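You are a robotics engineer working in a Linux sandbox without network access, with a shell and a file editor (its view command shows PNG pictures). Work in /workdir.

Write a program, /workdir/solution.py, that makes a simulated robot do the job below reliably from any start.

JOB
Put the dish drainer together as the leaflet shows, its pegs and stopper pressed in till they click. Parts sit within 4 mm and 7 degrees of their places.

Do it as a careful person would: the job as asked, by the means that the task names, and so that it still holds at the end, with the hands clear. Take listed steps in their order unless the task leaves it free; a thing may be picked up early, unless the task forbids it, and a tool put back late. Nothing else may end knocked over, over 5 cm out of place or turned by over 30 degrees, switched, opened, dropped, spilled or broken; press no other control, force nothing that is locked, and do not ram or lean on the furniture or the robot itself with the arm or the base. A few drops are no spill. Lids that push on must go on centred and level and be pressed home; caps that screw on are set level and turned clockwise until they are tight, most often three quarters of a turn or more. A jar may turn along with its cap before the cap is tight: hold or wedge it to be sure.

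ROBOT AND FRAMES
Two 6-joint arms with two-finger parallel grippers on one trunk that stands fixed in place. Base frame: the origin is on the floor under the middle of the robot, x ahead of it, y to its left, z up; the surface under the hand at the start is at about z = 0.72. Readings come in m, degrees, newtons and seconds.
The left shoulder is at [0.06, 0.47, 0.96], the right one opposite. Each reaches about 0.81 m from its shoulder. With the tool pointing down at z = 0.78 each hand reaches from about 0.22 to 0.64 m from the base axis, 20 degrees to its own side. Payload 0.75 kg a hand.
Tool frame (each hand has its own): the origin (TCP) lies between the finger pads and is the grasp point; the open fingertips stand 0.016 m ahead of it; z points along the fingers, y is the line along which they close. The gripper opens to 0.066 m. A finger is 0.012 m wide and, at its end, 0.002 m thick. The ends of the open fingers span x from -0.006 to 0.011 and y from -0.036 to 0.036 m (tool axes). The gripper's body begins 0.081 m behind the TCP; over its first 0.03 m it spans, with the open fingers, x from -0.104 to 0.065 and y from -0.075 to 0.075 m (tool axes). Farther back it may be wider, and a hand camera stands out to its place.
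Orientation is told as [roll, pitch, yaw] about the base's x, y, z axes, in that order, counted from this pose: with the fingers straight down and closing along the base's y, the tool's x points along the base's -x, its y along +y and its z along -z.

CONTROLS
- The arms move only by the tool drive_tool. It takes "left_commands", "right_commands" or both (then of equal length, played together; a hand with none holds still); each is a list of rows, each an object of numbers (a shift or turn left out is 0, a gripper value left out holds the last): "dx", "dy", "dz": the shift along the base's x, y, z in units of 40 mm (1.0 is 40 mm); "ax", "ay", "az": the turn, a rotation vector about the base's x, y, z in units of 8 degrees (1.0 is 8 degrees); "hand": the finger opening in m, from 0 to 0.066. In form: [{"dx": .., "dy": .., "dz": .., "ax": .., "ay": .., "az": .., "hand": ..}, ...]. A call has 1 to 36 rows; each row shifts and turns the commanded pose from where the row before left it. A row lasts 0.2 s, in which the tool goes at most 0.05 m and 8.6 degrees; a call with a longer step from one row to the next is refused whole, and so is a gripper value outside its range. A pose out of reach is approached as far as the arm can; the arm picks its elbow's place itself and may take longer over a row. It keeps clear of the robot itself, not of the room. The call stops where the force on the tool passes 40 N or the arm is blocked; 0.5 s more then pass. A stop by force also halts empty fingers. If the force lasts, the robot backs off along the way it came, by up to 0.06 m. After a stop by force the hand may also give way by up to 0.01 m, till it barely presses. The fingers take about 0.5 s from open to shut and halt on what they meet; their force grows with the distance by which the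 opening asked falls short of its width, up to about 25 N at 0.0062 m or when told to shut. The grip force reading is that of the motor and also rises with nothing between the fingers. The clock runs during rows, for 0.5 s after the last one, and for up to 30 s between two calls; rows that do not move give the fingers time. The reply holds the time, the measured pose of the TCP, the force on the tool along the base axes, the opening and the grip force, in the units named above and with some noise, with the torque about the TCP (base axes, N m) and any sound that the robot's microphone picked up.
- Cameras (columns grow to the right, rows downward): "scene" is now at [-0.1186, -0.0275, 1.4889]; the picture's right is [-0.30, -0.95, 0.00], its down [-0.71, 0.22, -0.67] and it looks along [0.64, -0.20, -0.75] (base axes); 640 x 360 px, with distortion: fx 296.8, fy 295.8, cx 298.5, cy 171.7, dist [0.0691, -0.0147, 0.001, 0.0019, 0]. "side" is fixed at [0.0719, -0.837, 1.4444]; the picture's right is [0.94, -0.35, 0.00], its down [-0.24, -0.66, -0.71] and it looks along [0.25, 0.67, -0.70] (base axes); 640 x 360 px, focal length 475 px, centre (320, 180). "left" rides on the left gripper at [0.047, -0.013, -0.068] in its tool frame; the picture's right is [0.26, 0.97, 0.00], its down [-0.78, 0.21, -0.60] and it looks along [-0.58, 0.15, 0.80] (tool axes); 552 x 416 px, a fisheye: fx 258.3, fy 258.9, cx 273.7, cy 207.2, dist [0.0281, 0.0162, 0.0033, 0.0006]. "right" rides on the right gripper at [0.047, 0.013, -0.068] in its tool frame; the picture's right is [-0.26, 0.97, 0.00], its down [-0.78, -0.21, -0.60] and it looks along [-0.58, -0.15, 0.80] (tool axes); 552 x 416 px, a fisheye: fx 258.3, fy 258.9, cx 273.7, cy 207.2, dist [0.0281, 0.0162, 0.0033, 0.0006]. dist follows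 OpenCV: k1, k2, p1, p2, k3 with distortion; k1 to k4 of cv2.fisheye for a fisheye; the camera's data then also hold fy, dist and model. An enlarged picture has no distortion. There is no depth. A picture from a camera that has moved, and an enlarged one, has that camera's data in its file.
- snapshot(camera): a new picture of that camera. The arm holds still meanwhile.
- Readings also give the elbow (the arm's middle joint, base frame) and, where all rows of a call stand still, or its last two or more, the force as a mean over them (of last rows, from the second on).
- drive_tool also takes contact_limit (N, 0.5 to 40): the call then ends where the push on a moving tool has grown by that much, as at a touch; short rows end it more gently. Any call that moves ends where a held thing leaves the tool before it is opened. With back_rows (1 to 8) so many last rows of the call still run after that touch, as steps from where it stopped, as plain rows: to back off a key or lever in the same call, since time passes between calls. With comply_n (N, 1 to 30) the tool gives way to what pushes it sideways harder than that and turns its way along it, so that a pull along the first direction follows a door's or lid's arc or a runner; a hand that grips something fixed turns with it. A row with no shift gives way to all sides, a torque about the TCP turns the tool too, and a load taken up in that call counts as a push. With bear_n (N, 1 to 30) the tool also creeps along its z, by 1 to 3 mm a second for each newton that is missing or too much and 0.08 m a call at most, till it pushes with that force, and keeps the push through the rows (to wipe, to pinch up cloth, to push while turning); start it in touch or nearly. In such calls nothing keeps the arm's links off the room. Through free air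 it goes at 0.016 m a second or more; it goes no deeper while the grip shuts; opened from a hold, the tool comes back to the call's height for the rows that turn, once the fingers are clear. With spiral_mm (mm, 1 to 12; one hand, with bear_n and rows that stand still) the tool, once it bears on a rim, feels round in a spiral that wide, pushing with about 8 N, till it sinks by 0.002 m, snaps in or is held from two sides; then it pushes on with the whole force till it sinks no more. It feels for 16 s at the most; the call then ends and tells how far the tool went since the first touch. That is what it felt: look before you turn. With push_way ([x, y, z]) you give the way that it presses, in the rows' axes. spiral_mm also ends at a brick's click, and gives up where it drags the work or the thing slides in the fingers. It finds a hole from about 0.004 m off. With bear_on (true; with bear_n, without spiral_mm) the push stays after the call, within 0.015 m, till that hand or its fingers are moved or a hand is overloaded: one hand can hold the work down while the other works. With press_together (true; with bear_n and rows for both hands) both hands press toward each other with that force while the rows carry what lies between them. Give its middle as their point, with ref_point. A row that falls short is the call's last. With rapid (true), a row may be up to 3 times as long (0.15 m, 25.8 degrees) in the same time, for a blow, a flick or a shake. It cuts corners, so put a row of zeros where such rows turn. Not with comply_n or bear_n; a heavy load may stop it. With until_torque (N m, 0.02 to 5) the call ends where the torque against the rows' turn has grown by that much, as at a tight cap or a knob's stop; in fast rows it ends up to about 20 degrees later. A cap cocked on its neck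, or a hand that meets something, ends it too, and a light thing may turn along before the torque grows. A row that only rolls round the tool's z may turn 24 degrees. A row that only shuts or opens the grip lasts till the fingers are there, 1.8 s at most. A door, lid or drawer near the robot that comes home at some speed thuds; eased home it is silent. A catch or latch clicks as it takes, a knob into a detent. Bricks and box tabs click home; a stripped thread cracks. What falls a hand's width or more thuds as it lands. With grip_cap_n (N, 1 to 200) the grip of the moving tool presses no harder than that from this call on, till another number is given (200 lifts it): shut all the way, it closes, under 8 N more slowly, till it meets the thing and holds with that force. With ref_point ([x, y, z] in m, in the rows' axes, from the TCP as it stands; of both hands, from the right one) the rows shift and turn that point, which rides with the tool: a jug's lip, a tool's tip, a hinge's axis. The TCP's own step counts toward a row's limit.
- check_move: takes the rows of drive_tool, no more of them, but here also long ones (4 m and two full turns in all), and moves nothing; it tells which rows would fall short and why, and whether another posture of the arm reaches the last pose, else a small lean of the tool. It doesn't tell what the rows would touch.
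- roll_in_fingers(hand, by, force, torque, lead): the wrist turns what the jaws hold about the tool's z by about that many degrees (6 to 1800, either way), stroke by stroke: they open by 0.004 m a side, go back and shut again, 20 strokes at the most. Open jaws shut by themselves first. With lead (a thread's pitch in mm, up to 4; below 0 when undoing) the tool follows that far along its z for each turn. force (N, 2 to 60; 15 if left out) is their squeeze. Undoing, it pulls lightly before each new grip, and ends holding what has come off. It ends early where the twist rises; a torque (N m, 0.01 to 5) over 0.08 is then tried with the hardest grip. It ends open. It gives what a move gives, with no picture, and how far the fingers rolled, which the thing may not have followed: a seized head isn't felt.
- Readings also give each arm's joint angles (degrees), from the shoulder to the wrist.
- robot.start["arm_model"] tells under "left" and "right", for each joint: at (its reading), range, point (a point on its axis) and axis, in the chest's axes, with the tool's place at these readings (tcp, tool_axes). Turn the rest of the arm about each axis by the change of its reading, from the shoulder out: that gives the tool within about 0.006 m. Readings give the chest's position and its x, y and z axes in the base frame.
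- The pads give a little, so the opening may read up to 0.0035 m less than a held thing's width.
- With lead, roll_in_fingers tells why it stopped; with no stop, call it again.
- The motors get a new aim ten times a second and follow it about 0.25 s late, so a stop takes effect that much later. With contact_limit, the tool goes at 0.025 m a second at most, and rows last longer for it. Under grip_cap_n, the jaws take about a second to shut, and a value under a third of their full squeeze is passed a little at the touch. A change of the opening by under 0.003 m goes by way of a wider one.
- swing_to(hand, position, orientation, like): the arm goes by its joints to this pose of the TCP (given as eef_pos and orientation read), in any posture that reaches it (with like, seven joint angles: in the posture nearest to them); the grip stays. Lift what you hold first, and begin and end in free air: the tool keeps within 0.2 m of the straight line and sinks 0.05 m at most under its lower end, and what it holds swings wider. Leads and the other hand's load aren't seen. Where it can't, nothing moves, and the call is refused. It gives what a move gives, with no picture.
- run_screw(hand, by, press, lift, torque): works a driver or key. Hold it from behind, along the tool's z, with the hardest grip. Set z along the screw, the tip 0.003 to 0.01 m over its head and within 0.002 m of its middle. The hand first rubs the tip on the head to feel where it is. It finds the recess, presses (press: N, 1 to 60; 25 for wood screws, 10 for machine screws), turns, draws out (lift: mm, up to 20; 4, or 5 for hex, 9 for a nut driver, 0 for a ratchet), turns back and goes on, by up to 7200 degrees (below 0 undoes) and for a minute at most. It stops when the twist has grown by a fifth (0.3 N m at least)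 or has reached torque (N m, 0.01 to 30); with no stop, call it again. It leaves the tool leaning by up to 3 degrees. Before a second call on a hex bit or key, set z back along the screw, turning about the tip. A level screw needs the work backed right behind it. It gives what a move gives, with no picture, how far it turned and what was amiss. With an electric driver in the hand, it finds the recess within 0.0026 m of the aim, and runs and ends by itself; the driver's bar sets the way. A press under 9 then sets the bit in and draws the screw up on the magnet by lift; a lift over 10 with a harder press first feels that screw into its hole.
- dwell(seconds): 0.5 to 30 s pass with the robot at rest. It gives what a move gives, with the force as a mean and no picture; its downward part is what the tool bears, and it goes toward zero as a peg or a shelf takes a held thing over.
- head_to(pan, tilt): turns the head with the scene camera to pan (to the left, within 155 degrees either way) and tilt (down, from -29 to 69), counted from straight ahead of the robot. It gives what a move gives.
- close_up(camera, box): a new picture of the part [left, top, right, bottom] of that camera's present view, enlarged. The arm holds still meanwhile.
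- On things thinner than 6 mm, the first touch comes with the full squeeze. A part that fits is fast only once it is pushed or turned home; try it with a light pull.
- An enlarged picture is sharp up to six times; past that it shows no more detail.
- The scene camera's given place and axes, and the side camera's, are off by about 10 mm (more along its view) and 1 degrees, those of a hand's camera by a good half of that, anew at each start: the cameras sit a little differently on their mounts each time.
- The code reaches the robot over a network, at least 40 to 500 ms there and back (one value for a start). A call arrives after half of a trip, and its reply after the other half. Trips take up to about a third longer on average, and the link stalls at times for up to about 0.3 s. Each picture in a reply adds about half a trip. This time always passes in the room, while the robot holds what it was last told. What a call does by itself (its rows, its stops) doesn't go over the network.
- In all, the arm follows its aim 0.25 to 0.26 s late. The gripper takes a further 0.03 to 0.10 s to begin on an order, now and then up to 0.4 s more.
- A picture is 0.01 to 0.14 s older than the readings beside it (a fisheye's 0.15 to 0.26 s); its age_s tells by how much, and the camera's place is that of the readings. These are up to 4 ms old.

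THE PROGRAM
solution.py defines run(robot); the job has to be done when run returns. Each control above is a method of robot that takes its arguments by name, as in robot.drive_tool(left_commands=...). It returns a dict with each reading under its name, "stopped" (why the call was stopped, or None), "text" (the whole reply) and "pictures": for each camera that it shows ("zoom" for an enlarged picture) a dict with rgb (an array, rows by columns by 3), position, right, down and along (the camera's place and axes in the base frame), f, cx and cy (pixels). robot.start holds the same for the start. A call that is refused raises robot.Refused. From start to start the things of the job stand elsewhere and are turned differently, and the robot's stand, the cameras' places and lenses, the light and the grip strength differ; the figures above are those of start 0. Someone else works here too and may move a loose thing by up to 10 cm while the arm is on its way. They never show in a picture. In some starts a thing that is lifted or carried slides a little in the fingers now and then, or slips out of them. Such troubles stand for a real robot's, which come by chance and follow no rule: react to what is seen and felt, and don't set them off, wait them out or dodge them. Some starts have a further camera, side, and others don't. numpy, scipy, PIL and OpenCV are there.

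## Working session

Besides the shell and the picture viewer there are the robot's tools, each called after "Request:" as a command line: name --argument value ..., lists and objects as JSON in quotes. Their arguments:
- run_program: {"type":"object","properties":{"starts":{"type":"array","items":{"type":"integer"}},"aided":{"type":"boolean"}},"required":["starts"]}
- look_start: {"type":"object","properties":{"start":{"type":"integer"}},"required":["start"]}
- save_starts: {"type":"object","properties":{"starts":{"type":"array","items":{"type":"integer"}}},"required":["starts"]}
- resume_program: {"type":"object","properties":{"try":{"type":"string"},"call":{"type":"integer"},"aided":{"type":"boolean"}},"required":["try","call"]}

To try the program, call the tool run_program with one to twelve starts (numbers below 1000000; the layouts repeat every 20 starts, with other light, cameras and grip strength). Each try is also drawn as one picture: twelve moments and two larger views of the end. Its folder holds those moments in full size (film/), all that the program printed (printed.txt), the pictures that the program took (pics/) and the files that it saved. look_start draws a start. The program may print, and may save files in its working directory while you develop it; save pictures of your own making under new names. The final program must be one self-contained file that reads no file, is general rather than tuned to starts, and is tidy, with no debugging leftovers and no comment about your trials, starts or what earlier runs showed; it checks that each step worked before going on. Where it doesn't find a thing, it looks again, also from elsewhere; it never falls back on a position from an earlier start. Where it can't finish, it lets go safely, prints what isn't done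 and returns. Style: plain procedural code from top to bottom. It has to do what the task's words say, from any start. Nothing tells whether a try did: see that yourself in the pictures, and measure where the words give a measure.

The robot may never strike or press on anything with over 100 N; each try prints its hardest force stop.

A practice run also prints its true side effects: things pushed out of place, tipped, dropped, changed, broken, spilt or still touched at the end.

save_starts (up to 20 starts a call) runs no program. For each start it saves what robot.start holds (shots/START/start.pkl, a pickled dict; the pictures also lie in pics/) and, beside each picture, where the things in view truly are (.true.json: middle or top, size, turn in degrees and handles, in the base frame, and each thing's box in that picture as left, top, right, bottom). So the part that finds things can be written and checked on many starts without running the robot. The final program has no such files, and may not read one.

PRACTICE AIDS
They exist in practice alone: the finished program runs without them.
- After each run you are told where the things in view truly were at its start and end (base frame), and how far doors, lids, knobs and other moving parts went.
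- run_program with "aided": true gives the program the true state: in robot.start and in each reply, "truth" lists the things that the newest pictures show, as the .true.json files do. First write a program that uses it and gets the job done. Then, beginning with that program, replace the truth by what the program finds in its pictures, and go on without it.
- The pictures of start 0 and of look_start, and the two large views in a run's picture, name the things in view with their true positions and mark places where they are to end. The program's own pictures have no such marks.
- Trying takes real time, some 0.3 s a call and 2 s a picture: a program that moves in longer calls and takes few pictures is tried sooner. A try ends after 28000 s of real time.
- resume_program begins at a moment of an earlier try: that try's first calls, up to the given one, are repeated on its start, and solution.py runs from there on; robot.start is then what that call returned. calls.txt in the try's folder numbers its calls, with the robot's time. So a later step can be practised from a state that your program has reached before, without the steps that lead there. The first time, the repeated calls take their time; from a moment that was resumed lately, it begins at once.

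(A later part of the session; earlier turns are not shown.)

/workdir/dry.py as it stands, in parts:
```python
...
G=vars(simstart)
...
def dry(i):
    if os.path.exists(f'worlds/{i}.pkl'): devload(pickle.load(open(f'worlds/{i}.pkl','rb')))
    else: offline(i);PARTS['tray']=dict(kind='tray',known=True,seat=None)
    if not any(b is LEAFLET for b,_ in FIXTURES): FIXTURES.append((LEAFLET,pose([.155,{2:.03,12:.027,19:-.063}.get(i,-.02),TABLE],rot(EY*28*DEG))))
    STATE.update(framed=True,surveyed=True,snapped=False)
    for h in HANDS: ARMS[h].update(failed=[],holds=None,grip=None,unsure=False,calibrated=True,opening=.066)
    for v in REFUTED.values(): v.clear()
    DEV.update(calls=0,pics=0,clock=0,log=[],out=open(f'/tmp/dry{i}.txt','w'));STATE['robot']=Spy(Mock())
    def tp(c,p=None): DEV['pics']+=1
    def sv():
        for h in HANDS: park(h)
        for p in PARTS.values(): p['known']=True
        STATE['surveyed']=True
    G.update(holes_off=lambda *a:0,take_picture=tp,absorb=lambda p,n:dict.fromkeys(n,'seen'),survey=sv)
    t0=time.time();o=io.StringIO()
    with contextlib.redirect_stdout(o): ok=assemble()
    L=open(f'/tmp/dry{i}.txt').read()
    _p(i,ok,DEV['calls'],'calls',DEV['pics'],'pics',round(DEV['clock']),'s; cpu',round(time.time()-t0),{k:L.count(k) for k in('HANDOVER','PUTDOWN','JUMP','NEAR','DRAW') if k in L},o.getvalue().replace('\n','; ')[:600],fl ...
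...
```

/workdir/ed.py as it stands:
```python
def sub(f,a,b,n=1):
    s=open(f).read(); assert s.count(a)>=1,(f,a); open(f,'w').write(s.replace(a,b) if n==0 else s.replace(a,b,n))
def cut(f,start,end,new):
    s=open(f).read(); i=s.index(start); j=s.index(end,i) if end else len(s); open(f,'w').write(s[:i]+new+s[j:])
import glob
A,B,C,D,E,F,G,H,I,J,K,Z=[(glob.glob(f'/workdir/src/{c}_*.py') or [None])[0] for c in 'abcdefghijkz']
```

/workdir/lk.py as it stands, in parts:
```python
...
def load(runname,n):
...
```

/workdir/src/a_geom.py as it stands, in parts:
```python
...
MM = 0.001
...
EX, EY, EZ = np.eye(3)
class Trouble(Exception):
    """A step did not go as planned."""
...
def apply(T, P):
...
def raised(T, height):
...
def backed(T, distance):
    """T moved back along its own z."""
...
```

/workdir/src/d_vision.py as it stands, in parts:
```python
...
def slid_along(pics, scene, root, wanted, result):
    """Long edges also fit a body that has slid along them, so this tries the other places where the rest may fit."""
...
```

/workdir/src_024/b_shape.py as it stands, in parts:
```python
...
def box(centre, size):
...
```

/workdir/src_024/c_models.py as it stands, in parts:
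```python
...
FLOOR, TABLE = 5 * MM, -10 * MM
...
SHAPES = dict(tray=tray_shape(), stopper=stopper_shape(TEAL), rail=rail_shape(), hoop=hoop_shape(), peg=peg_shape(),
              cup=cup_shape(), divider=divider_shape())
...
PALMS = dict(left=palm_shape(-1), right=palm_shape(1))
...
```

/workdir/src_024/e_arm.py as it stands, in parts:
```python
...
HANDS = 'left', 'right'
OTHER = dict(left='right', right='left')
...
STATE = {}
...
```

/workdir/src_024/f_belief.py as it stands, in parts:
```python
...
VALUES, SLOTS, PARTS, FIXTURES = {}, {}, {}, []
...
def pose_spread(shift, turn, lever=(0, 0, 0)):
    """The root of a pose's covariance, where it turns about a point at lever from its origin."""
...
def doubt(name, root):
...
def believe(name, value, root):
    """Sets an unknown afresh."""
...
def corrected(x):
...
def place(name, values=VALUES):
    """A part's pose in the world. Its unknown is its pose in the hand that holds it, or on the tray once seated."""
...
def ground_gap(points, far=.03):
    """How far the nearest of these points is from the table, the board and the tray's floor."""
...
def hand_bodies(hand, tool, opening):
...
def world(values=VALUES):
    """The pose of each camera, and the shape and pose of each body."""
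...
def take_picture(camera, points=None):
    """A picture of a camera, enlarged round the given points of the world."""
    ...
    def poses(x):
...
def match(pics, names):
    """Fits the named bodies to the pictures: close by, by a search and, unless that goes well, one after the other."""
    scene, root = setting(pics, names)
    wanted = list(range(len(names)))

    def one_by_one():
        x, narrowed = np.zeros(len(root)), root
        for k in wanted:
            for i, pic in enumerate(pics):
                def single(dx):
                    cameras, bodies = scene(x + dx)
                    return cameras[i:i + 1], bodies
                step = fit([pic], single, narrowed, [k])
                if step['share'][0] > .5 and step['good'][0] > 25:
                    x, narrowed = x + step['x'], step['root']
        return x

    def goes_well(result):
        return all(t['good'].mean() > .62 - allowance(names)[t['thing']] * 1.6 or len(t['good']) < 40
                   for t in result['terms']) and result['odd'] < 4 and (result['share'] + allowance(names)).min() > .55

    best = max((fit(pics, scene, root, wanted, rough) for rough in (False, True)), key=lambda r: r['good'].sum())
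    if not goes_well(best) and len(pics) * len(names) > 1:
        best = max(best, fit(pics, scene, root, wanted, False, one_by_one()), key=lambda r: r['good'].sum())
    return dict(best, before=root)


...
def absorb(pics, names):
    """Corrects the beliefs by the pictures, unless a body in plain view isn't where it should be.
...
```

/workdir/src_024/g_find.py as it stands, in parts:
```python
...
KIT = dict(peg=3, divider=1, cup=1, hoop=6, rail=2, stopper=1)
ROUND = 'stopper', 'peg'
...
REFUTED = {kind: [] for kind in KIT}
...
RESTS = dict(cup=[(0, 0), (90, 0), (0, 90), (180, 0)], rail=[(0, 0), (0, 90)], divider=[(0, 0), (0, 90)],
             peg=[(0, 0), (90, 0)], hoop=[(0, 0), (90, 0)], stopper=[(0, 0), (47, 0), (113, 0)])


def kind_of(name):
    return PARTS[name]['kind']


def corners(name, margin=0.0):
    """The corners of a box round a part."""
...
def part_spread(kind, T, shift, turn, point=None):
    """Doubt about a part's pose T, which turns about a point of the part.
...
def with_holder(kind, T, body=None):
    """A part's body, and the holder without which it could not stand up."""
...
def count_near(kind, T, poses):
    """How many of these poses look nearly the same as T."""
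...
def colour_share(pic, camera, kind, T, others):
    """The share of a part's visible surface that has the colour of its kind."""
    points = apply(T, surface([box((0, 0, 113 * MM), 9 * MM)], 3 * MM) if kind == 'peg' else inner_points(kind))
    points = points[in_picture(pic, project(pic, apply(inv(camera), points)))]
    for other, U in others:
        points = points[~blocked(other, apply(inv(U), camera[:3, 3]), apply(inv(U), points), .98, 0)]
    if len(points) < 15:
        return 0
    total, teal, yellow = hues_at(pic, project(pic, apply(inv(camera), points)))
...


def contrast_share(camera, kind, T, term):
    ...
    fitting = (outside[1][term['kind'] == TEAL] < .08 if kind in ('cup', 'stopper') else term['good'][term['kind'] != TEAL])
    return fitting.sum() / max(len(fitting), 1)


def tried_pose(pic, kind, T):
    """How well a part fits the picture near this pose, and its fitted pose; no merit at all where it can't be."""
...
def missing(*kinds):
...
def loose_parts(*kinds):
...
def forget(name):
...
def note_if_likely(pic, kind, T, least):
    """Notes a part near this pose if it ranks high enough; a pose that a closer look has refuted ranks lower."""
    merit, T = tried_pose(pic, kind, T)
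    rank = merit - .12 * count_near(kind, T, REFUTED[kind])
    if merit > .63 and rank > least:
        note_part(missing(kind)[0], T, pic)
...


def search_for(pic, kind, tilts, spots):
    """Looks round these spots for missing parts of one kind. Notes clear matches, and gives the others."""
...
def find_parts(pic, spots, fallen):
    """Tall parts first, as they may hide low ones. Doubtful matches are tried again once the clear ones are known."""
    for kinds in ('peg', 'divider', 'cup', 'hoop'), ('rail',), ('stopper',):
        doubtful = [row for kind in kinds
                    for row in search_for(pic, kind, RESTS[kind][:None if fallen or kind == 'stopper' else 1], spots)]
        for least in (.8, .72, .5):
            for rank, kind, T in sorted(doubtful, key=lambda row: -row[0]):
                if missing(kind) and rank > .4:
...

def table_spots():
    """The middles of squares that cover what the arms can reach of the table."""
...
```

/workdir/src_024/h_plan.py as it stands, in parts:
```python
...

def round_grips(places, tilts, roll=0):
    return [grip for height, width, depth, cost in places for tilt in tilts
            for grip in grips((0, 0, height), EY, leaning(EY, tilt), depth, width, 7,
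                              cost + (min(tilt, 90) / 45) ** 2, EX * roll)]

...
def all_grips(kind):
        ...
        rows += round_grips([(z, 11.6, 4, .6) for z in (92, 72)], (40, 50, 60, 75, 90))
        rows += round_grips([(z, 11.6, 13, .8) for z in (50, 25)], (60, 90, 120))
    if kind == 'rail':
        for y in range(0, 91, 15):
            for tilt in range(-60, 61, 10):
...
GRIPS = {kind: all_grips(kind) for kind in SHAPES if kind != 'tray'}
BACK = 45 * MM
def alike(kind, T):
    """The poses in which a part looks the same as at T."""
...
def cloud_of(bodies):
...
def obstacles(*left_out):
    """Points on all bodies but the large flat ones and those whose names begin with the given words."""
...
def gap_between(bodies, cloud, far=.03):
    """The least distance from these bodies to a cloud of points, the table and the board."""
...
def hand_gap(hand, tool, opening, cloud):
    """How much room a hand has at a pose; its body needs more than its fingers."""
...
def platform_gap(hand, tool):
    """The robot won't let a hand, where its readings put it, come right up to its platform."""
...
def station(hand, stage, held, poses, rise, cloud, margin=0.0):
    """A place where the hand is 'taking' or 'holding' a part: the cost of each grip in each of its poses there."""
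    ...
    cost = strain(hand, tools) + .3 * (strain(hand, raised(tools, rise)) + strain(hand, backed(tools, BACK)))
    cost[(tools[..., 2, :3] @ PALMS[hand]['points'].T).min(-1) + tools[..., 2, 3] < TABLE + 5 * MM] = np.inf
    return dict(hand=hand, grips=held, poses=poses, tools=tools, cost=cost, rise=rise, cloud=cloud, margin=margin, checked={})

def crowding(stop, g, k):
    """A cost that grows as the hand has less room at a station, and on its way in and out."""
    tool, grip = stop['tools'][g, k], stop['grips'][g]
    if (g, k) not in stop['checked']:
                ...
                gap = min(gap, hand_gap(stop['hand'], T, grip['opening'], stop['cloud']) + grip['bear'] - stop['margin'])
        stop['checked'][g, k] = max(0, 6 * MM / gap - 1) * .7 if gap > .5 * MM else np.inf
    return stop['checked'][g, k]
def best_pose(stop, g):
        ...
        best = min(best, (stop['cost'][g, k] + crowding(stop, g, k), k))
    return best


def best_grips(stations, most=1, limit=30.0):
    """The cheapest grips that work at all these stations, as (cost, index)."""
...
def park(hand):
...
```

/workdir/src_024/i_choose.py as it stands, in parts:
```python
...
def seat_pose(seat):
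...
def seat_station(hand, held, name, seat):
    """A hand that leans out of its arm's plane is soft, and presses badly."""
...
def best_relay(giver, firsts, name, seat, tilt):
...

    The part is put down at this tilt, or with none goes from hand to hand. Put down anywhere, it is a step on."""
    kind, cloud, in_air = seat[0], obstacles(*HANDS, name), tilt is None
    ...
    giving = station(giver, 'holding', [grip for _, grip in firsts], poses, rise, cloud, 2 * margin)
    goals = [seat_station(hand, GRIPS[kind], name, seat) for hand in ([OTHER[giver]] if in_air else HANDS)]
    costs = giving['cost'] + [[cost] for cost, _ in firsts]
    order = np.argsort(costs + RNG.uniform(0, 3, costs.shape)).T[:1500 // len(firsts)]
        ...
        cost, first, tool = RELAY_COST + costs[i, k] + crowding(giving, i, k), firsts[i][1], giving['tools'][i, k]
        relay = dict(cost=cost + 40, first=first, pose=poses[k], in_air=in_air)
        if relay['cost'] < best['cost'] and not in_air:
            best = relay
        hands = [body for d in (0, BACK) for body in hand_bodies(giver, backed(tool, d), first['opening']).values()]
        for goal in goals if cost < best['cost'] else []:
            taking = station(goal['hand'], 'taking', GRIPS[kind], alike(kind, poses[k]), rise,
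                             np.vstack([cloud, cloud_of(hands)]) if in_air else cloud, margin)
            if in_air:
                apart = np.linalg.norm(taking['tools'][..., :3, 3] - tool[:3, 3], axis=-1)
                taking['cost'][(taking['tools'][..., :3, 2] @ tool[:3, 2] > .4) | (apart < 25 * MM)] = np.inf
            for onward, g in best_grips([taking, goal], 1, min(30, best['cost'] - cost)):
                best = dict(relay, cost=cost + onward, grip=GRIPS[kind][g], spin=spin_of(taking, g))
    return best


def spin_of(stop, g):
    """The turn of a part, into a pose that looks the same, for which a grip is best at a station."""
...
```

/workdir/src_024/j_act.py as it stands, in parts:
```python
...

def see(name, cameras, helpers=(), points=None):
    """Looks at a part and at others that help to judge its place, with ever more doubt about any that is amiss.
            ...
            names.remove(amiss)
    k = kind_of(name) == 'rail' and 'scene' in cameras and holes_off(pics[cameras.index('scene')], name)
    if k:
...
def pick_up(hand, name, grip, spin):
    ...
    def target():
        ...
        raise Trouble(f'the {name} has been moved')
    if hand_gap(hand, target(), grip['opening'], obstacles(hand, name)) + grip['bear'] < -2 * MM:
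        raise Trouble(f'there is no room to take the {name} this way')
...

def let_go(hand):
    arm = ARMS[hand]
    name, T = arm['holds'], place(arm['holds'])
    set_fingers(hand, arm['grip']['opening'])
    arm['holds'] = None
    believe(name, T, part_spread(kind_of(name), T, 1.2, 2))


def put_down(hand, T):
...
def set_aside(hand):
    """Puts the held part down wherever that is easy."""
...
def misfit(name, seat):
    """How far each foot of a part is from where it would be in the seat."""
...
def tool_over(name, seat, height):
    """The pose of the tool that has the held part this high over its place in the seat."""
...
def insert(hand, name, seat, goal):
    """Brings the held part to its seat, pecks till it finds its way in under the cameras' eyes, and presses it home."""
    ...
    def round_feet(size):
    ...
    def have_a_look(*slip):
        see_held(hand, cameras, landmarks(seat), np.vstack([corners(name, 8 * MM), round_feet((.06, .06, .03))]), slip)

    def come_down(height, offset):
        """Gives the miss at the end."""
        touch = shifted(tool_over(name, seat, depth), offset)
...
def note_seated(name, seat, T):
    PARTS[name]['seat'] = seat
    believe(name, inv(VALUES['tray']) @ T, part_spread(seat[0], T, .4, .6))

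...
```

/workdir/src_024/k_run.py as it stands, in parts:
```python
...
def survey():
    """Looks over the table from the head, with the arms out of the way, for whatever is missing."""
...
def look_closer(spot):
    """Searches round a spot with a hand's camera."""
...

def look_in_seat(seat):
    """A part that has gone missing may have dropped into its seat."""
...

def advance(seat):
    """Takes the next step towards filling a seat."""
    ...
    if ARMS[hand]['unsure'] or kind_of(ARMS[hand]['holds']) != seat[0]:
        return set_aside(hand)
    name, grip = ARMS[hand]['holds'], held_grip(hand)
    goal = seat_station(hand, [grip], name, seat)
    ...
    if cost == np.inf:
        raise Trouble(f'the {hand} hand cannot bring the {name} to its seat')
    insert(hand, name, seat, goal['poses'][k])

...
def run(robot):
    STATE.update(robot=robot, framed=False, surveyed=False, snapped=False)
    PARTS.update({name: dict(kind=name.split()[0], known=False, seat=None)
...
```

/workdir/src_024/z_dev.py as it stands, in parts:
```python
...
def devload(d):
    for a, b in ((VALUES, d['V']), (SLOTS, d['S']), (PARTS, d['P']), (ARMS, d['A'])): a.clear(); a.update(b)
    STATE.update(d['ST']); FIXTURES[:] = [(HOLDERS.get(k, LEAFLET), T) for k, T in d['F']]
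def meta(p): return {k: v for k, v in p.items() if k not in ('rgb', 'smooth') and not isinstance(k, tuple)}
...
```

View /workdir/pics/a.png

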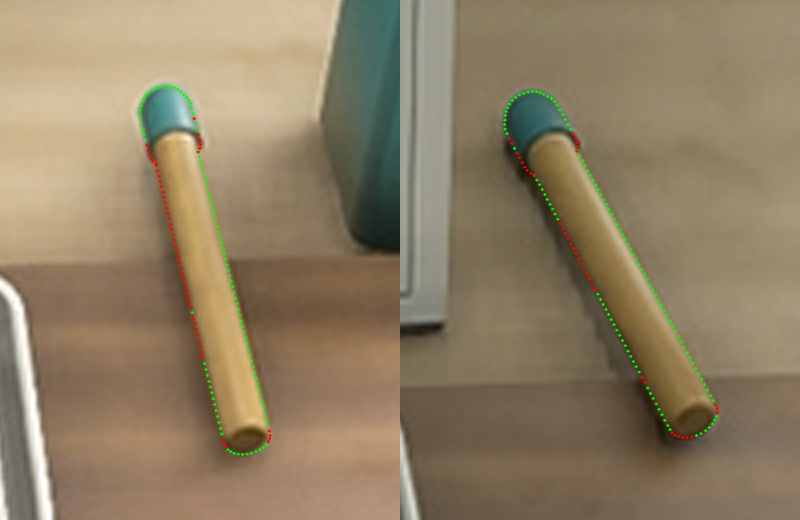

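```bash
cd /workdir; cat > /tmp/e.py <<'E'
import sys; sys.path.insert(0,'/workdir')
from ed import *
# 1 slide search
sub(F,"    return dict(best, before=root)","    return dict(slid_along(pics, scene, root, wanted, best), before=root)")
sub(F,"key=lambda r: r['good'].sum())","key=worth)",0)
# 2 closed fingers, bear
cut(H,"    tool, grip = stop['tools'][g, k], stop['grips'][g]","        stop['checked'][g, k] =",'''    grip = stop['grips'][g]
    if (g, k) not in stop['checked']:
        tool, wide = backed(stop['tools'][g, k], grip['bear']), grip['opening']
        gap = min(platform_gap(stop['hand'], T) for T in (tool, backed(tool, BACK)))
        for T, opening in ((tool, wide), (tool, grip['width']), (backed(tool, BACK / 2), wide), (backed(tool, BACK), wide),
                           (raised(tool, stop['rise']), wide)):
            if gap > .5 * MM:
                gap = min(gap, hand_gap(stop['hand'], T, opening, stop['cloud']) - stop['margin'])
''')
sub(J,"hand_gap(hand, target(), grip['opening'], obstacles(hand, name)) + grip['bear'] < -2 * MM","hand_gap(hand, backed(target(), grip['bear']), grip['opening'], obstacles(hand, name)) < -2 * MM")
# 9 low palms
sub(H,"    cost[(tools[..., 2, :3] @ PALMS[hand]['points'].T).min(-1) + tools[..., 2, 3] < TABLE + 5 * MM] = np.inf\n",
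"    lowest = (tools[..., 2, :3] @ PALMS[hand]['points'].T).min(-1) + tools[..., 2, 3]\n    cost += np.where(lowest < TABLE + 5 * MM, np.inf, np.clip(1 - lowest / .025, 0, 2) ** 2)\n")
# 5 lying peg
sub(H,"def round_grips(places, tilts, roll=0):","def round_grips(places, tilts, roll=0, bear=0):")
sub(H,"EX * roll)]","EX * roll, bear)]")
sub(H,"(60, 90, 120))\n","(60, 90, 120))\n        rows += round_grips([(z, 11.6, 11, 1.5) for z in (90, 72, 50)], (45, 60, 75, 90, 105), bear=3)\n")
# 4 room at the seat
sub(J,"""round_feet((.06, .06, .03))]), slip)
""","""round_feet((.06, .06, .03))]), slip)
        if hand_gap(hand, tool_over(name, seat, 0), arm['grip']['width'], obstacles(*HANDS, name)) < -2.5 * MM:
            raise Trouble(f'there is no room to seat the {name} as it is held')
""")
# 10 may drop when let go
sub(J,"""    let_go(hand)
    if seat[0] in ROUND and STATE['snapped']:
        note_seated(name, seat, seat_pose(seat))
""","""    let_go(hand)
    if seat[0] in ROUND and STATE['snapped']:
        note_seated(name, seat, seat_pose(seat))
    elif seat[0] not in ROUND:
        may_drop = max(0, misfit(name, seat)[:, 2].mean())
        VALUES[name] = raised(VALUES[name], -may_drop / 2)
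        doubt(name, pose_spread(EZ * may_drop / 2 / MM, 0))
""")
# 6 settle
sub(J,'''def see(name,''','''def settle(name):
    """Corrects the beliefs by the knowledge that a loose part neither sinks into the ground nor floats."""
    body, T, height = SHAPES[kind_of(name)], place(name), SLOTS[name].start + 2
    gap = ground_gap(apply(T, body['cloud']))
    gap = gap if gap < 0 else max(0, gap_between([(body, T)], obstacles(*HANDS, name)))
    if MM < abs(gap) < 12 * MM and len(with_holder(kind_of(name), T)) == 1:
        row = STATE['cov'][height].copy()
        gain = row / (row[height] + (1.5 * MM) ** 2)
        VALUES.update(corrected(-gain * gap))
        STATE['cov'] -= np.outer(gain, row)


def see(name,''')
sub(J,"""    k = kind_of(name) == 'rail' and""","""    if name in loose_parts(*KIT):
        settle(name)
    k = kind_of(name) == 'rail' and""")
# 7 finding
sub(G,"box((0, 0, 113 * MM), 9 * MM)], 3 * MM)","box((0, 0, 116 * MM), 7 * MM)], 2 * MM)")
sub(G,"    return fitting.sum() / max(len(fitting), 1)\n","    return (fitting.sum() / max(len(fitting), 1)) ** (.5 if kind == 'peg' and T[2, 2] < .95 else 1)\n")
sub(G,"    if merit > .63 and rank > least:","    if merit > max(.48, .63 - .05 * STATE['searches']) and rank > least:")
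sub(G,'''

def kind_of''','''LEANS = dict(cup=[], rail=[(0, 45)], divider=[(0, 25), (0, 45), (0, 65)], peg=[(25, 0), (50, 0), (72, 0)],
             hoop=[(22, 0), (45, 0), (68, 0)], stopper=[(80, 0)])


def kind_of''')
sub(G,"stopper=[(0, 0), (47, 0), (113, 0)])\nLEANS","stopper=[(0, 0), (47, 0), (113, 0)])\n# And those at which it may lean on something else.\nLEANS")
sub(G,"""    for kinds in ('peg', 'divider', 'cup', 'hoop'), ('rail',), ('stopper',):
        doubtful = [row for kind in kinds
                    for row in search_for(pic, kind, RESTS[kind][:None if fallen or kind == 'stopper' else 1], spots)]
        for least in (.8, .72, .5):
""","""    def tilts(kind):
        return RESTS[kind] + LEANS[kind] * bool(STATE['searches']) if fallen or kind == 'stopper' else RESTS[kind][:1]

    for kinds in ('peg', 'divider', 'cup', 'hoop'), ('rail',), ('stopper',):
        doubtful = [row for kind in kinds for row in search_for(pic, kind, tilts(kind), spots)]
        for least in (.8, .72, .45):
""")
cut(K,"def look_in_seat","def advance",'''def look_in_seat(name, seat):
    """A part that has gone missing close to its seat may have dropped into it."""
    last_seen, T = VALUES[name], seat_pose(seat)
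    believe(name, T, part_spread(seat[0], T, (1.5, 1.5, 3), 3))
    PARTS[name]['known'] = True
    pic = take_picture('scene', corners(name, 25 * MM))
    cameras, bodies = world()
    others = [body for other, body in bodies.items() if other != name]
    if colour_share(pic, cameras['scene'], seat[0], T, others) < .45 or absorb([pic], [name])[name] != 'seen':
        forget(name)
        VALUES[name] = last_seen


def take_stock(seat):
    """Makes sure of where the loose parts are. The hands go looking for any that the head does not see.

    After each search in vain for the part that is needed, the next one goes farther and takes likenesses less strictly."""
    for name in loose_parts('stopper', 'rail', 'cup'):
        if not see(name, ['scene']):
            forget(name)
    if STATE['surveyed'] and loose_parts(seat[0]):
        return
    for hand in HANDS:
        park(hand)
    for name in missing(seat[0]):
        if name in VALUES and np.linalg.norm((VALUES[name] - seat_pose(seat))[:2, 3]) < 25 * MM:
            look_in_seat(name, seat)
    if missing(*KIT):
        survey()
    last_seen = [place(name)[:3, 3] for name in missing(*KIT) if name in VALUES] or [np.zeros(3)]
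    spots = sorted(table_spots(), key=lambda spot: np.linalg.norm(spot - last_seen, axis=1).min())
    for k, spot in enumerate(spots[:4 + 7 * STATE['searches']]):
        if missing(*KIT) and (k < 4 or not loose_parts(seat[0])):
            look_closer(spot)
    STATE['surveyed'] = True
    if not loose_parts(seat[0]):
        STATE['searches'] += 1
        raise Trouble(f'no {seat[0]} is to be seen')


''')
sub(K,"surveyed=False, snapped=False)","surveyed=False, searches=0, snapped=False)")
sub(J,"    PARTS[name]['seat'] = seat\n","    PARTS[name]['seat'], STATE['searches'] = seat, 0\n")
# 8 relays
sub(K,"        raise Trouble(f'the {hand} hand cannot bring the {name} to its seat')\n","        return set_aside(hand)\n")
sub(I,"Put down anywhere, it is a step on.","Failing such a grip, any new one is a step on.")
cut(I,"    goals = [seat_station(hand, GRIPS[kind], name, seat) for hand in ([OTHER","    costs = giving",'''    takers = [OTHER[giver]] if in_air else HANDS
    goals = [(hand, 0, [seat_station(hand, GRIPS[kind], name, seat)]) for hand in takers]
    goals += [(hand, 30 if in_air else 38, []) for hand in takers]
''')
cut(I,"        relay = dict(cost=cost + 40","    return best\n",'''        hands = [body for d in (0, BACK) for body in hand_bodies(giver, backed(tool, d), first['opening']).values()]
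        for hand, toll, goal in goals:
            if cost + toll >= best['cost']:
                continue
            taking = station(hand, 'taking', GRIPS[kind], alike(kind, poses[k]), rise,
                             np.vstack([cloud, cloud_of(hands)]) if in_air else cloud, margin)
            if in_air:
                apart = np.linalg.norm(taking['tools'][..., :3, 3] - tool[:3, 3], axis=-1)
                taking['cost'][(taking['tools'][..., :3, 2] @ tool[:3, 2] > .4) | (apart < 25 * MM)] = np.inf
            for onward, g in best_grips([taking, *goal], 1, min(30, best['cost'] - cost - toll)):
                best = dict(cost=cost + toll + onward, first=first, pose=poses[k], in_air=in_air,
                            grip=GRIPS[kind][g], spin=spin_of(taking, g))
''')
sub(Z,"    STATE.update(d['ST']);","    STATE.update({'searches': 0, **d['ST']});")
sub('dry.py',"surveyed=True,snapped","surveyed=True,searches=0,snapped")
E
python /tmp/e.py; cat > q.py <<'E'
from lk import *
import lk;G=vars(lk)
for r,s,k in (('024_start13','s2',0),('024_start2','s2',0),('024_start19','s2',0),('024_start19','s2',1),('024_start6','s2',0),('024_start6','s2',1)):
    pics,_=load(r,s);p=pics[0];t0=time.time();STATE['searches']=k;m=missing(*KIT)
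    if r=='024_start6': forget('divider 1');m=missing(*KIT)
    tp=tried_pose;R=[]
    def tp2(*a): o=tp(*a);R.append(round(o[0],2));return o
    G['tried_pose']=tp2;find_parts(p,table_spots(),True);G['tried_pose']=tp
    P(r,k,m,[(apply(place(n),SHAPES[kind_of(n)]['middle'])/MM,place(n)[:3,2]) for n in m if PARTS[n]['known']],sorted(R)[-6:],round(time.time()-t0),flush=True)
E
ls runs/024_start6/looks | grep s; grep -A3 "survey 2" runs/024_start19/out.txt runs/024_start6/out.txt| cut -c1-150; python q.py
```

```text
s1.pkl
s2.pkl
runs/024_start19/out.txt:[311 582s] survey 2
runs/024_start19/out.txt-[311 582s] surveyed; missing []
runs/024_start19/out.txt-[311 582s] PICK left hoop 6 cost 0.3 [ 0.  0. 95.] z [-0.21  0.01 -0.98] at [ -7.4  280.94   1.25] axis [ 0.04 -0.01  1.  ]
runs/024_start19/out.txt-[315 619s] L72 l:hoop5=113/136 l:hoop4=115/163 l:hoop6=136/153 s:hoop5=165/199 s:hoop4=135/215 s:hoop6=157/202 odd 4.8 l3.0mm
--
runs/024_start6/out.txt:[115 211s] survey 2
runs/024_start6/out.txt-[115 211s] surveyed; missing []
runs/024_start6/out.txt-[115 211s] PRINT Trouble: no hand can take the next part
runs/024_start6/out.txt-[115 211s] RECOVER
024_start13 0 ['peg 3'] [(array([ 118.41, -209.7 ,    5.68]), array([ 1.  ,  0.05, -0.01]))] [np.float64(0.46), np.float64(0.47), np.float64(0.66), np.float64(0.66), np.float64(0.66), np.float64(0.69)] 11
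024_start2 0 ['peg 1'] [(array([ 162.22, -218.79,    5.06]), array([ 0.98,  0.15, -0.1 ]))] [np.float64(0.61), np.float64(0.71), np.float64(0.73), np.float64(0.74), np.float64(0.74), np.float64(0.75)] 7
024_start19 0 ['hoop 3'] [(array([-50.22, 261.23,  48.61]), array([ 0.04, -0.05,  1.  ]))] [np.float64(0.65), np.float64(0.65), np.float64(0.65), np.float64(0.65), np.float64(0.76), np.float64(0.77)] 41
024_start19 1 ['hoop 3'] [(array([-55.45, 258.65,  45.53]), array([0.21, 0.04, 0.98]))] [np.float64(0.75), np.float64(0.76), np.float64(0.77), np.float64(0.77), np.float64(0.82), np.float64(0.82)] 117
024_start6 0 ['divider 1'] [(array([-276.51,  333.74,   -9.58]), array([ 0.02, -1.  , -0.04]))] [np.float64(0.71), np.float64(0.72), np.float64(0.74), np.float64(0.82), np.float64(0.82), np.float64(0.86)] 22
024_start6 1 ['divider 1'] [(array([-124.91, -176.82,   51.46]), array([-0.19,  0.36,  0.91]))] [np.float64(0.74), np.float64(0.76), np.float64(0.79), np.float64(0.82), np.float64(0.83), np.float64(0.9)] 53
```

```bash
cd /workdir; cat > /tmp/e.py <<'E'
import sys; sys.path.insert(0,'/workdir')
from ed import *
sub(G,'''    """Notes a part near this pose if it ranks high enough; a pose that a closer look has refuted ranks lower."""
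    merit, T = tried_pose(pic, kind, T)
    rank = merit - .12 * count_near(kind, T, REFUTED[kind])
''','''    """Notes a part near this pose if it ranks high enough.

    A pose ranks lower where a closer look has refuted it, and far from where the part was last seen."""
    merit, T = tried_pose(pic, kind, T)
    away = min((np.linalg.norm((VALUES[name] - T)[:2, 3]) for name in missing(kind) if name in VALUES), default=0)
    rank = merit - .12 * count_near(kind, T, REFUTED[kind]) - .25 * max(0, away - .12)
''')
E
python /tmp/e.py; (python plan.py 024_start222 79 peg; python plan.py 024_start4 96 rail; python plan.py 024_start12 68 divider; python dry.py 2 12 3) 2>&1 | cut -c1-220 > /tmp/a.txt & python dry.py 14 19 15 7 2>&1 | cut -c1-220 > /tmp/b.txt; wait; cat /tmp/a.txt /tmp/b.txt
```

```text
[0 0s] PICK left rail 2 cost 36.7 [ 0. 15. 12.] z [ 0.01  0.   -1.  ] at [-168.19  509.63   -1.84] axis [ 0.36 -0.93  0.  ]
time 14.8
[0 0s] PICK right divider 1 cost 5.1 [  0.   12.  100.5] z [-0.01  0.77 -0.64] at [ -51.94 -244.29    1.62] axis [-0. -0.  1.]
time 0.2
2 True 234 calls 261 pics 831 s; cpu 115 {'HANDOVER': 1, 'PUTDOWN': 1} 
12 True 239 calls 265 pics 827 s; cpu 67 {'HANDOVER': 3, 'DRAW': 1} 
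3 True 241 calls 268 pics 860 s; cpu 58 {'HANDOVER': 2, 'PUTDOWN': 1} 
14 True 232 calls 251 pics 811 s; cpu 44 {'HANDOVER': 1, 'DRAW': 1} 
19 True 221 calls 248 pics 761 s; cpu 47 {'HANDOVER': 1} 
15 True 226 calls 249 pics 790 s; cpu 45 {'HANDOVER': 1} 
7 True 254 calls 287 pics 857 s; cpu 123 {'HANDOVER': 1, 'PUTDOWN': 3} [42 142s] Trouble: no stopper gets to its seat; 
```

```bash
cd /workdir; grep -v "fingers\|peck\|PECK\|push\|held\|slant" /tmp/dry7.txt | head -24 | cut -c1-170; grep -n "peg3" runs/024_start222/out.txt | tail -12 | cut -c1-90; grep -h "PICK.*stopper\|PUTDOWN\|INSERT.*stopper" runs/023_start247/out.txt runs/023_start250/out.txt runs/024_start2/out.txt | cut -c1-170
```

```text
[0 0s] ===== ('stopper', 0)
[0 0s] PICK right cup 1 cost 0.7 [ 0.  0. 76.] z [ 0.01 -0.   -1.  ] at [-106.03 -372.7     1.06] axis [-0.01  0.    1.  ]
[5 15s] ===== ('stopper', 0)
[5 15s] SETASIDE right
[5 15s] PUTDOWN right [-135.25 -359.94    1.  ] [0. 0. 1.]
[9 29s] ===== ('stopper', 0)
[9 29s] PICK right cup 1 cost 0.7 [ 0.  0. 76.] z [ 0.  0. -1.] at [-135.25 -359.95   -0.98] axis [-0. -0.  1.]
[14 42s] ===== ('stopper', 0)
[14 42s] SETASIDE right
[14 42s] PUTDOWN right [ -99.22 -460.41   -9.  ] [0. 0. 1.]
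[18 55s] ===== ('stopper', 0)
[18 55s] PICK right stopper 1 cost 39.0 [0. 0. 8.] z [-0.29  0.06 -0.96] at [-226.94 -360.29    7.54] axis [-0.91  0.17 -0.39]
[23 70s] ===== ('stopper', 0)
[23 70s] HANDOVER right 35.0 [ 0.  0. 19.]
[31 100s] ===== ('stopper', 0)
[31 100s] PUTDOWN left [-166.49  290.18    1.  ] [0. 0. 1.]
[36 120s] ===== ('stopper', 0)
[36 120s] PICK right stopper 1 cost 10.1 [ 0.  0. 24.] z [ 0.24  0.63 -0.74] at [-166.51  290.24   -0.23] axis [ 0. -0.  1.]
[42 142s] PRINT Trouble: no stopper gets to its seat
[42 142s] RECOVER
[42 142s] ===== ('stopper', 0)
[42 142s] INSERT right stopper 1 z [ 0.67 -0.   -0.74] q [ 51.  32. 121. -94.  32. 137.]
[48 170s] drive_tool HEARD snap STOPPED None
[49 171s] drive_tool HEARD snap STOPPED None
35:[59 141s] L23 r:peg3=109/113 s:peg3=85/104 odd 0.9 r0.7mm/0.37  0.4s
37:[64 150s] L24 r:peg3=110/161 s:peg3=98/158 odd 1.4 r2.0mm/0.22  0.4s
94:[139 355s] L45 r:peg3=42/48 r:stopper1=95/106 s:peg3=60/118 s:stopper1=158/163 odd 1.4 
200:[266 624s] L80 s:peg3=28/126 odd 0.2  peg 3:AMISS 0.2s
215:[300 700s] L84 s:peg3=24/126 odd 0.2  peg 3:AMISS 0.1s
223:[329 782s] L85 r:peg3=102/132 s:cup1=270/350 s:peg3=75/104 odd 1.2 r1.3mm/0.21  0.5s
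224:[331 785s] L86 r:peg3=104/128 odd 0.7 r1.3mm/0.18  0.2s
226:[333 789s] L87 r:peg3=94/122 odd 0.9 r0.2mm/0.04  0.2s
228:[336 794s] L88 r:peg3=79/81 odd 0.6 r0.2mm/0.04  0.2s
232:[340 812s] L89 r:peg3=77/80 s:peg3=116/141 odd 1.2 r0.9mm/0.78  0.3s
234:[345 822s] L90 r:peg3=130/142 s:peg3=113/162 odd 1.3 r0.4mm/0.32  0.4s
240:[352 850s] L94 r:peg3=124/132 s:peg3=120/162 odd 0.6 r0.2mm/0.05  0.4s
[33 78s] PICK right stopper 1 cost 49.9 [0. 0. 8.] z [-0.07 -0.11 -0.99] at [-227.09 -359.95    8.16] axis [-0.8   0.05 -0.6 ]
[43 113s] PUTDOWN right [-156.65 -202.8    18.63] [-0.72 -0.57 -0.39]
[55 147s] PICK right stopper 1 cost 12.5 [0. 0. 8.] z [ 0.48  0.05 -0.88] at [-158.35 -205.02   20.38] axis [-0.71 -0.57 -0.42]
[65 184s] PUTDOWN right [-157.23 -139.12    7.38] [-0.41 -0.6   0.68]
[77 230s] PICK right stopper 1 cost 0.6 [ 0.  0. 19.] z [ 0.08  0.59 -0.81] at [-156.13 -138.9    10.14] axis [-0.37 -0.62  0.69]
[87 250s] INSERT right stopper 1 z [-0.2  -0.22 -0.96] q [39. 48. 74. -4. 76. -1.]
[33 82s] PICK right stopper 1 cost 13.1 [0. 0. 8.] z [-0.05  0.04 -1.  ] at [-224.15 -358.65    4.59] axis [-0.79 -0.03 -0.61]
[57 151s] INSERT left stopper 1 z [ 0.31 -0.5  -0.81] q [-53.  64.  46.  -7.  33.  13.]
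[41 97s] PICK right stopper 1 cost 18.7 [ 0.  0. 23.] z [ 0.6  -0.44 -0.67] at [ 132.34 -307.78   -5.2 ] axis [0.64 0.08 0.77]
[52 153s] PUTDOWN right [-130.32 -489.2    -2.62] [ 0.   -0.73  0.68]
[66 196s] PICK right stopper 1 cost 0.2 [ 0.  0. 19.] z [ 0.06  0.73 -0.68] at [-129.65 -489.07   -4.64] axis [-0.06 -0.73  0.68]
[77 222s] INSERT right stopper 1 z [ 0.    0.01 -1.  ] q [35. 48. 73.  8. 61.  2.]
```

```bash
cd /workdir && wc -l src/*.py && ls runs | tail -5 && cat ed.py && cat dry.py
```

```text
    96 src/a_geom.py
   138 src/b_shape.py
   110 src/c_models.py
   284 src/d_vision.py
   158 src/e_arm.py
   237 src/f_belief.py
   295 src/g_find.py
   323 src/h_plan.py
   180 src/i_choose.py
   338 src/j_act.py
   214 src/k_run.py
   117 src/z_dev.py
  2490 total
024_start222
024_start3
024_start4
024_start5
024_start6
def sub(f,a,b,n=1):
    s=open(f).read(); assert s.count(a)>=1,(f,a); open(f,'w').write(s.replace(a,b) if n==0 else s.replace(a,b,n))
def cut(f,start,end,new):
    s=open(f).read(); i=s.index(start); j=s.index(end,i) if end else len(s); open(f,'w').write(s[:i]+new+s[j:])
import glob
A,B,C,D,E,F,G,H,I,J,K,Z=[(glob.glob(f'/workdir/src/{c}_*.py') or [None])[0] for c in 'abcdefghijkz']
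# python dry.py layouts... : whole program against an ideal robot, to catch logic and planning errors
from simstart import *
import simstart,io,contextlib
G=vars(simstart)
class Mock:
    class Refused(Exception): pass
    def __init__(s):
        s.q={h:ARMS[h]['q'].copy() for h in HANDS};s.cmd={h:chain(h,s.q[h]+lead(h,s.q[h],0))[0] for h in HANDS};s.w={h:.066 for h in HANDS};s.t=0;s.start={}
        for h in HANDS: ARMS[h].update(aim=s.cmd[h].copy())
    def reply(s,heard=None):
        r=dict(stopped=None,heard=heard,clock=s.t)
        for h in HANDS:
            T=chain(h,s.q[h])[0];R=T[:3,:3]@DOWN;q=s.q[h].copy();q[[0,3,5]]*=-SIDE[h]
            r.update({h+'_eef_pos':T[:3,3],h+'_orientation':np.degrees([np.arctan2(R[2,1],R[2,2]),-np.arcsin(R[2,0]),np.arctan2(R[1,0],R[0,0])]),h+'_joint angles':np.degrees(np.insert(q,2,0)),h+'_gripper_width':s.w[h],h+'_contact_force':0})
        return r
    def drive_tool(s,**kw):
        (k,rows),=kw.items();h=k.split('_')[0];heard=None;s.t+=.2*len(rows)+1
        for r in rows:
            d=np.array([r.get(a,0) for a in('dx','dy','dz','ax','ay','az')])*np.r_[[.04]*3,[8*DEG]*3]
            s.cmd[h]=nudged(s.cmd[h],d);a=solve_joints(h,s.cmd[h])
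            if abs(a-s.q[h]).max()>.5: say('!!JUMP',h,(a/DEG).round(),(s.q[h]/DEG).round())
            s.q[h]=np.clip(s.q[h],a-lead(h,a,1),a-lead(h,a,-1))
            if 'hand' in r: s.w[h]=r['hand'] if r['hand'] else ARMS[h]['grip']['width']-.001
        ARMS[h]['q']=s.q[h]
        n,seat=ARMS[h]['holds'],DEV.get('seat')
        if n and seat and kind_of(n)==seat[0]:
            m=misfit(n,seat)
            if abs(m[:,:2]).max()<.02 and m[:,2].max()<DEPTHS[seat[0]]-.001 and 'hand' not in rows[0]:
                s.q[h]=joints_for(h,tool_over(n,seat,max(0,m[:,2].mean())));heard='snap' if seat[0] in ROUND and m[0,2]<0 else None
        cl=obstacles(h,n,'tray') ;g=gap_between(moving_bodies(h,s.q[h],s.w[h])[2:4],cl)
        if g<.002: say('!!NEAR',h,round(g*1000,1))
        return s.reply(heard)
    def swing_to(s,**k): raise s.Refused('swing')
def dry(i):
    if os.path.exists(f'worlds/{i}.pkl'): devload(pickle.load(open(f'worlds/{i}.pkl','rb')))
    else: offline(i);PARTS['tray']=dict(kind='tray',known=True,seat=None)
    if not any(b is LEAFLET for b,_ in FIXTURES): FIXTURES.append((LEAFLET,pose([.155,{2:.03,12:.027,19:-.063}.get(i,-.02),TABLE],rot(EY*28*DEG))))
    STATE.update(framed=True,surveyed=True,searches=0,snapped=False)
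    for h in HANDS: ARMS[h].update(failed=[],holds=None,grip=None,unsure=False,calibrated=True,opening=.066)
    for v in REFUTED.values(): v.clear()
    DEV.update(calls=0,pics=0,clock=0,log=[],out=open(f'/tmp/dry{i}.txt','w'));STATE['robot']=Spy(Mock())
    def tp(c,p=None): DEV['pics']+=1
    def sv():
        for h in HANDS: park(h)
        for p in PARTS.values(): p['known']=True
        STATE['surveyed']=True
    G.update(holes_off=lambda *a:0,take_picture=tp,absorb=lambda p,n:dict.fromkeys(n,'seen'),survey=sv)
    t0=time.time();o=io.StringIO()
    with contextlib.redirect_stdout(o): ok=assemble()
    L=open(f'/tmp/dry{i}.txt').read()
    _p(i,ok,DEV['calls'],'calls',DEV['pics'],'pics',round(DEV['clock']),'s; cpu',round(time.time()-t0),{k:L.count(k) for k in('HANDOVER','PUTDOWN','JUMP','NEAR','DRAW') if k in L},o.getvalue().replace('\n','; ')[:600],flush=True)
_p=G['_print']
for i in sys.argv[1:]: dry(int(i))
```

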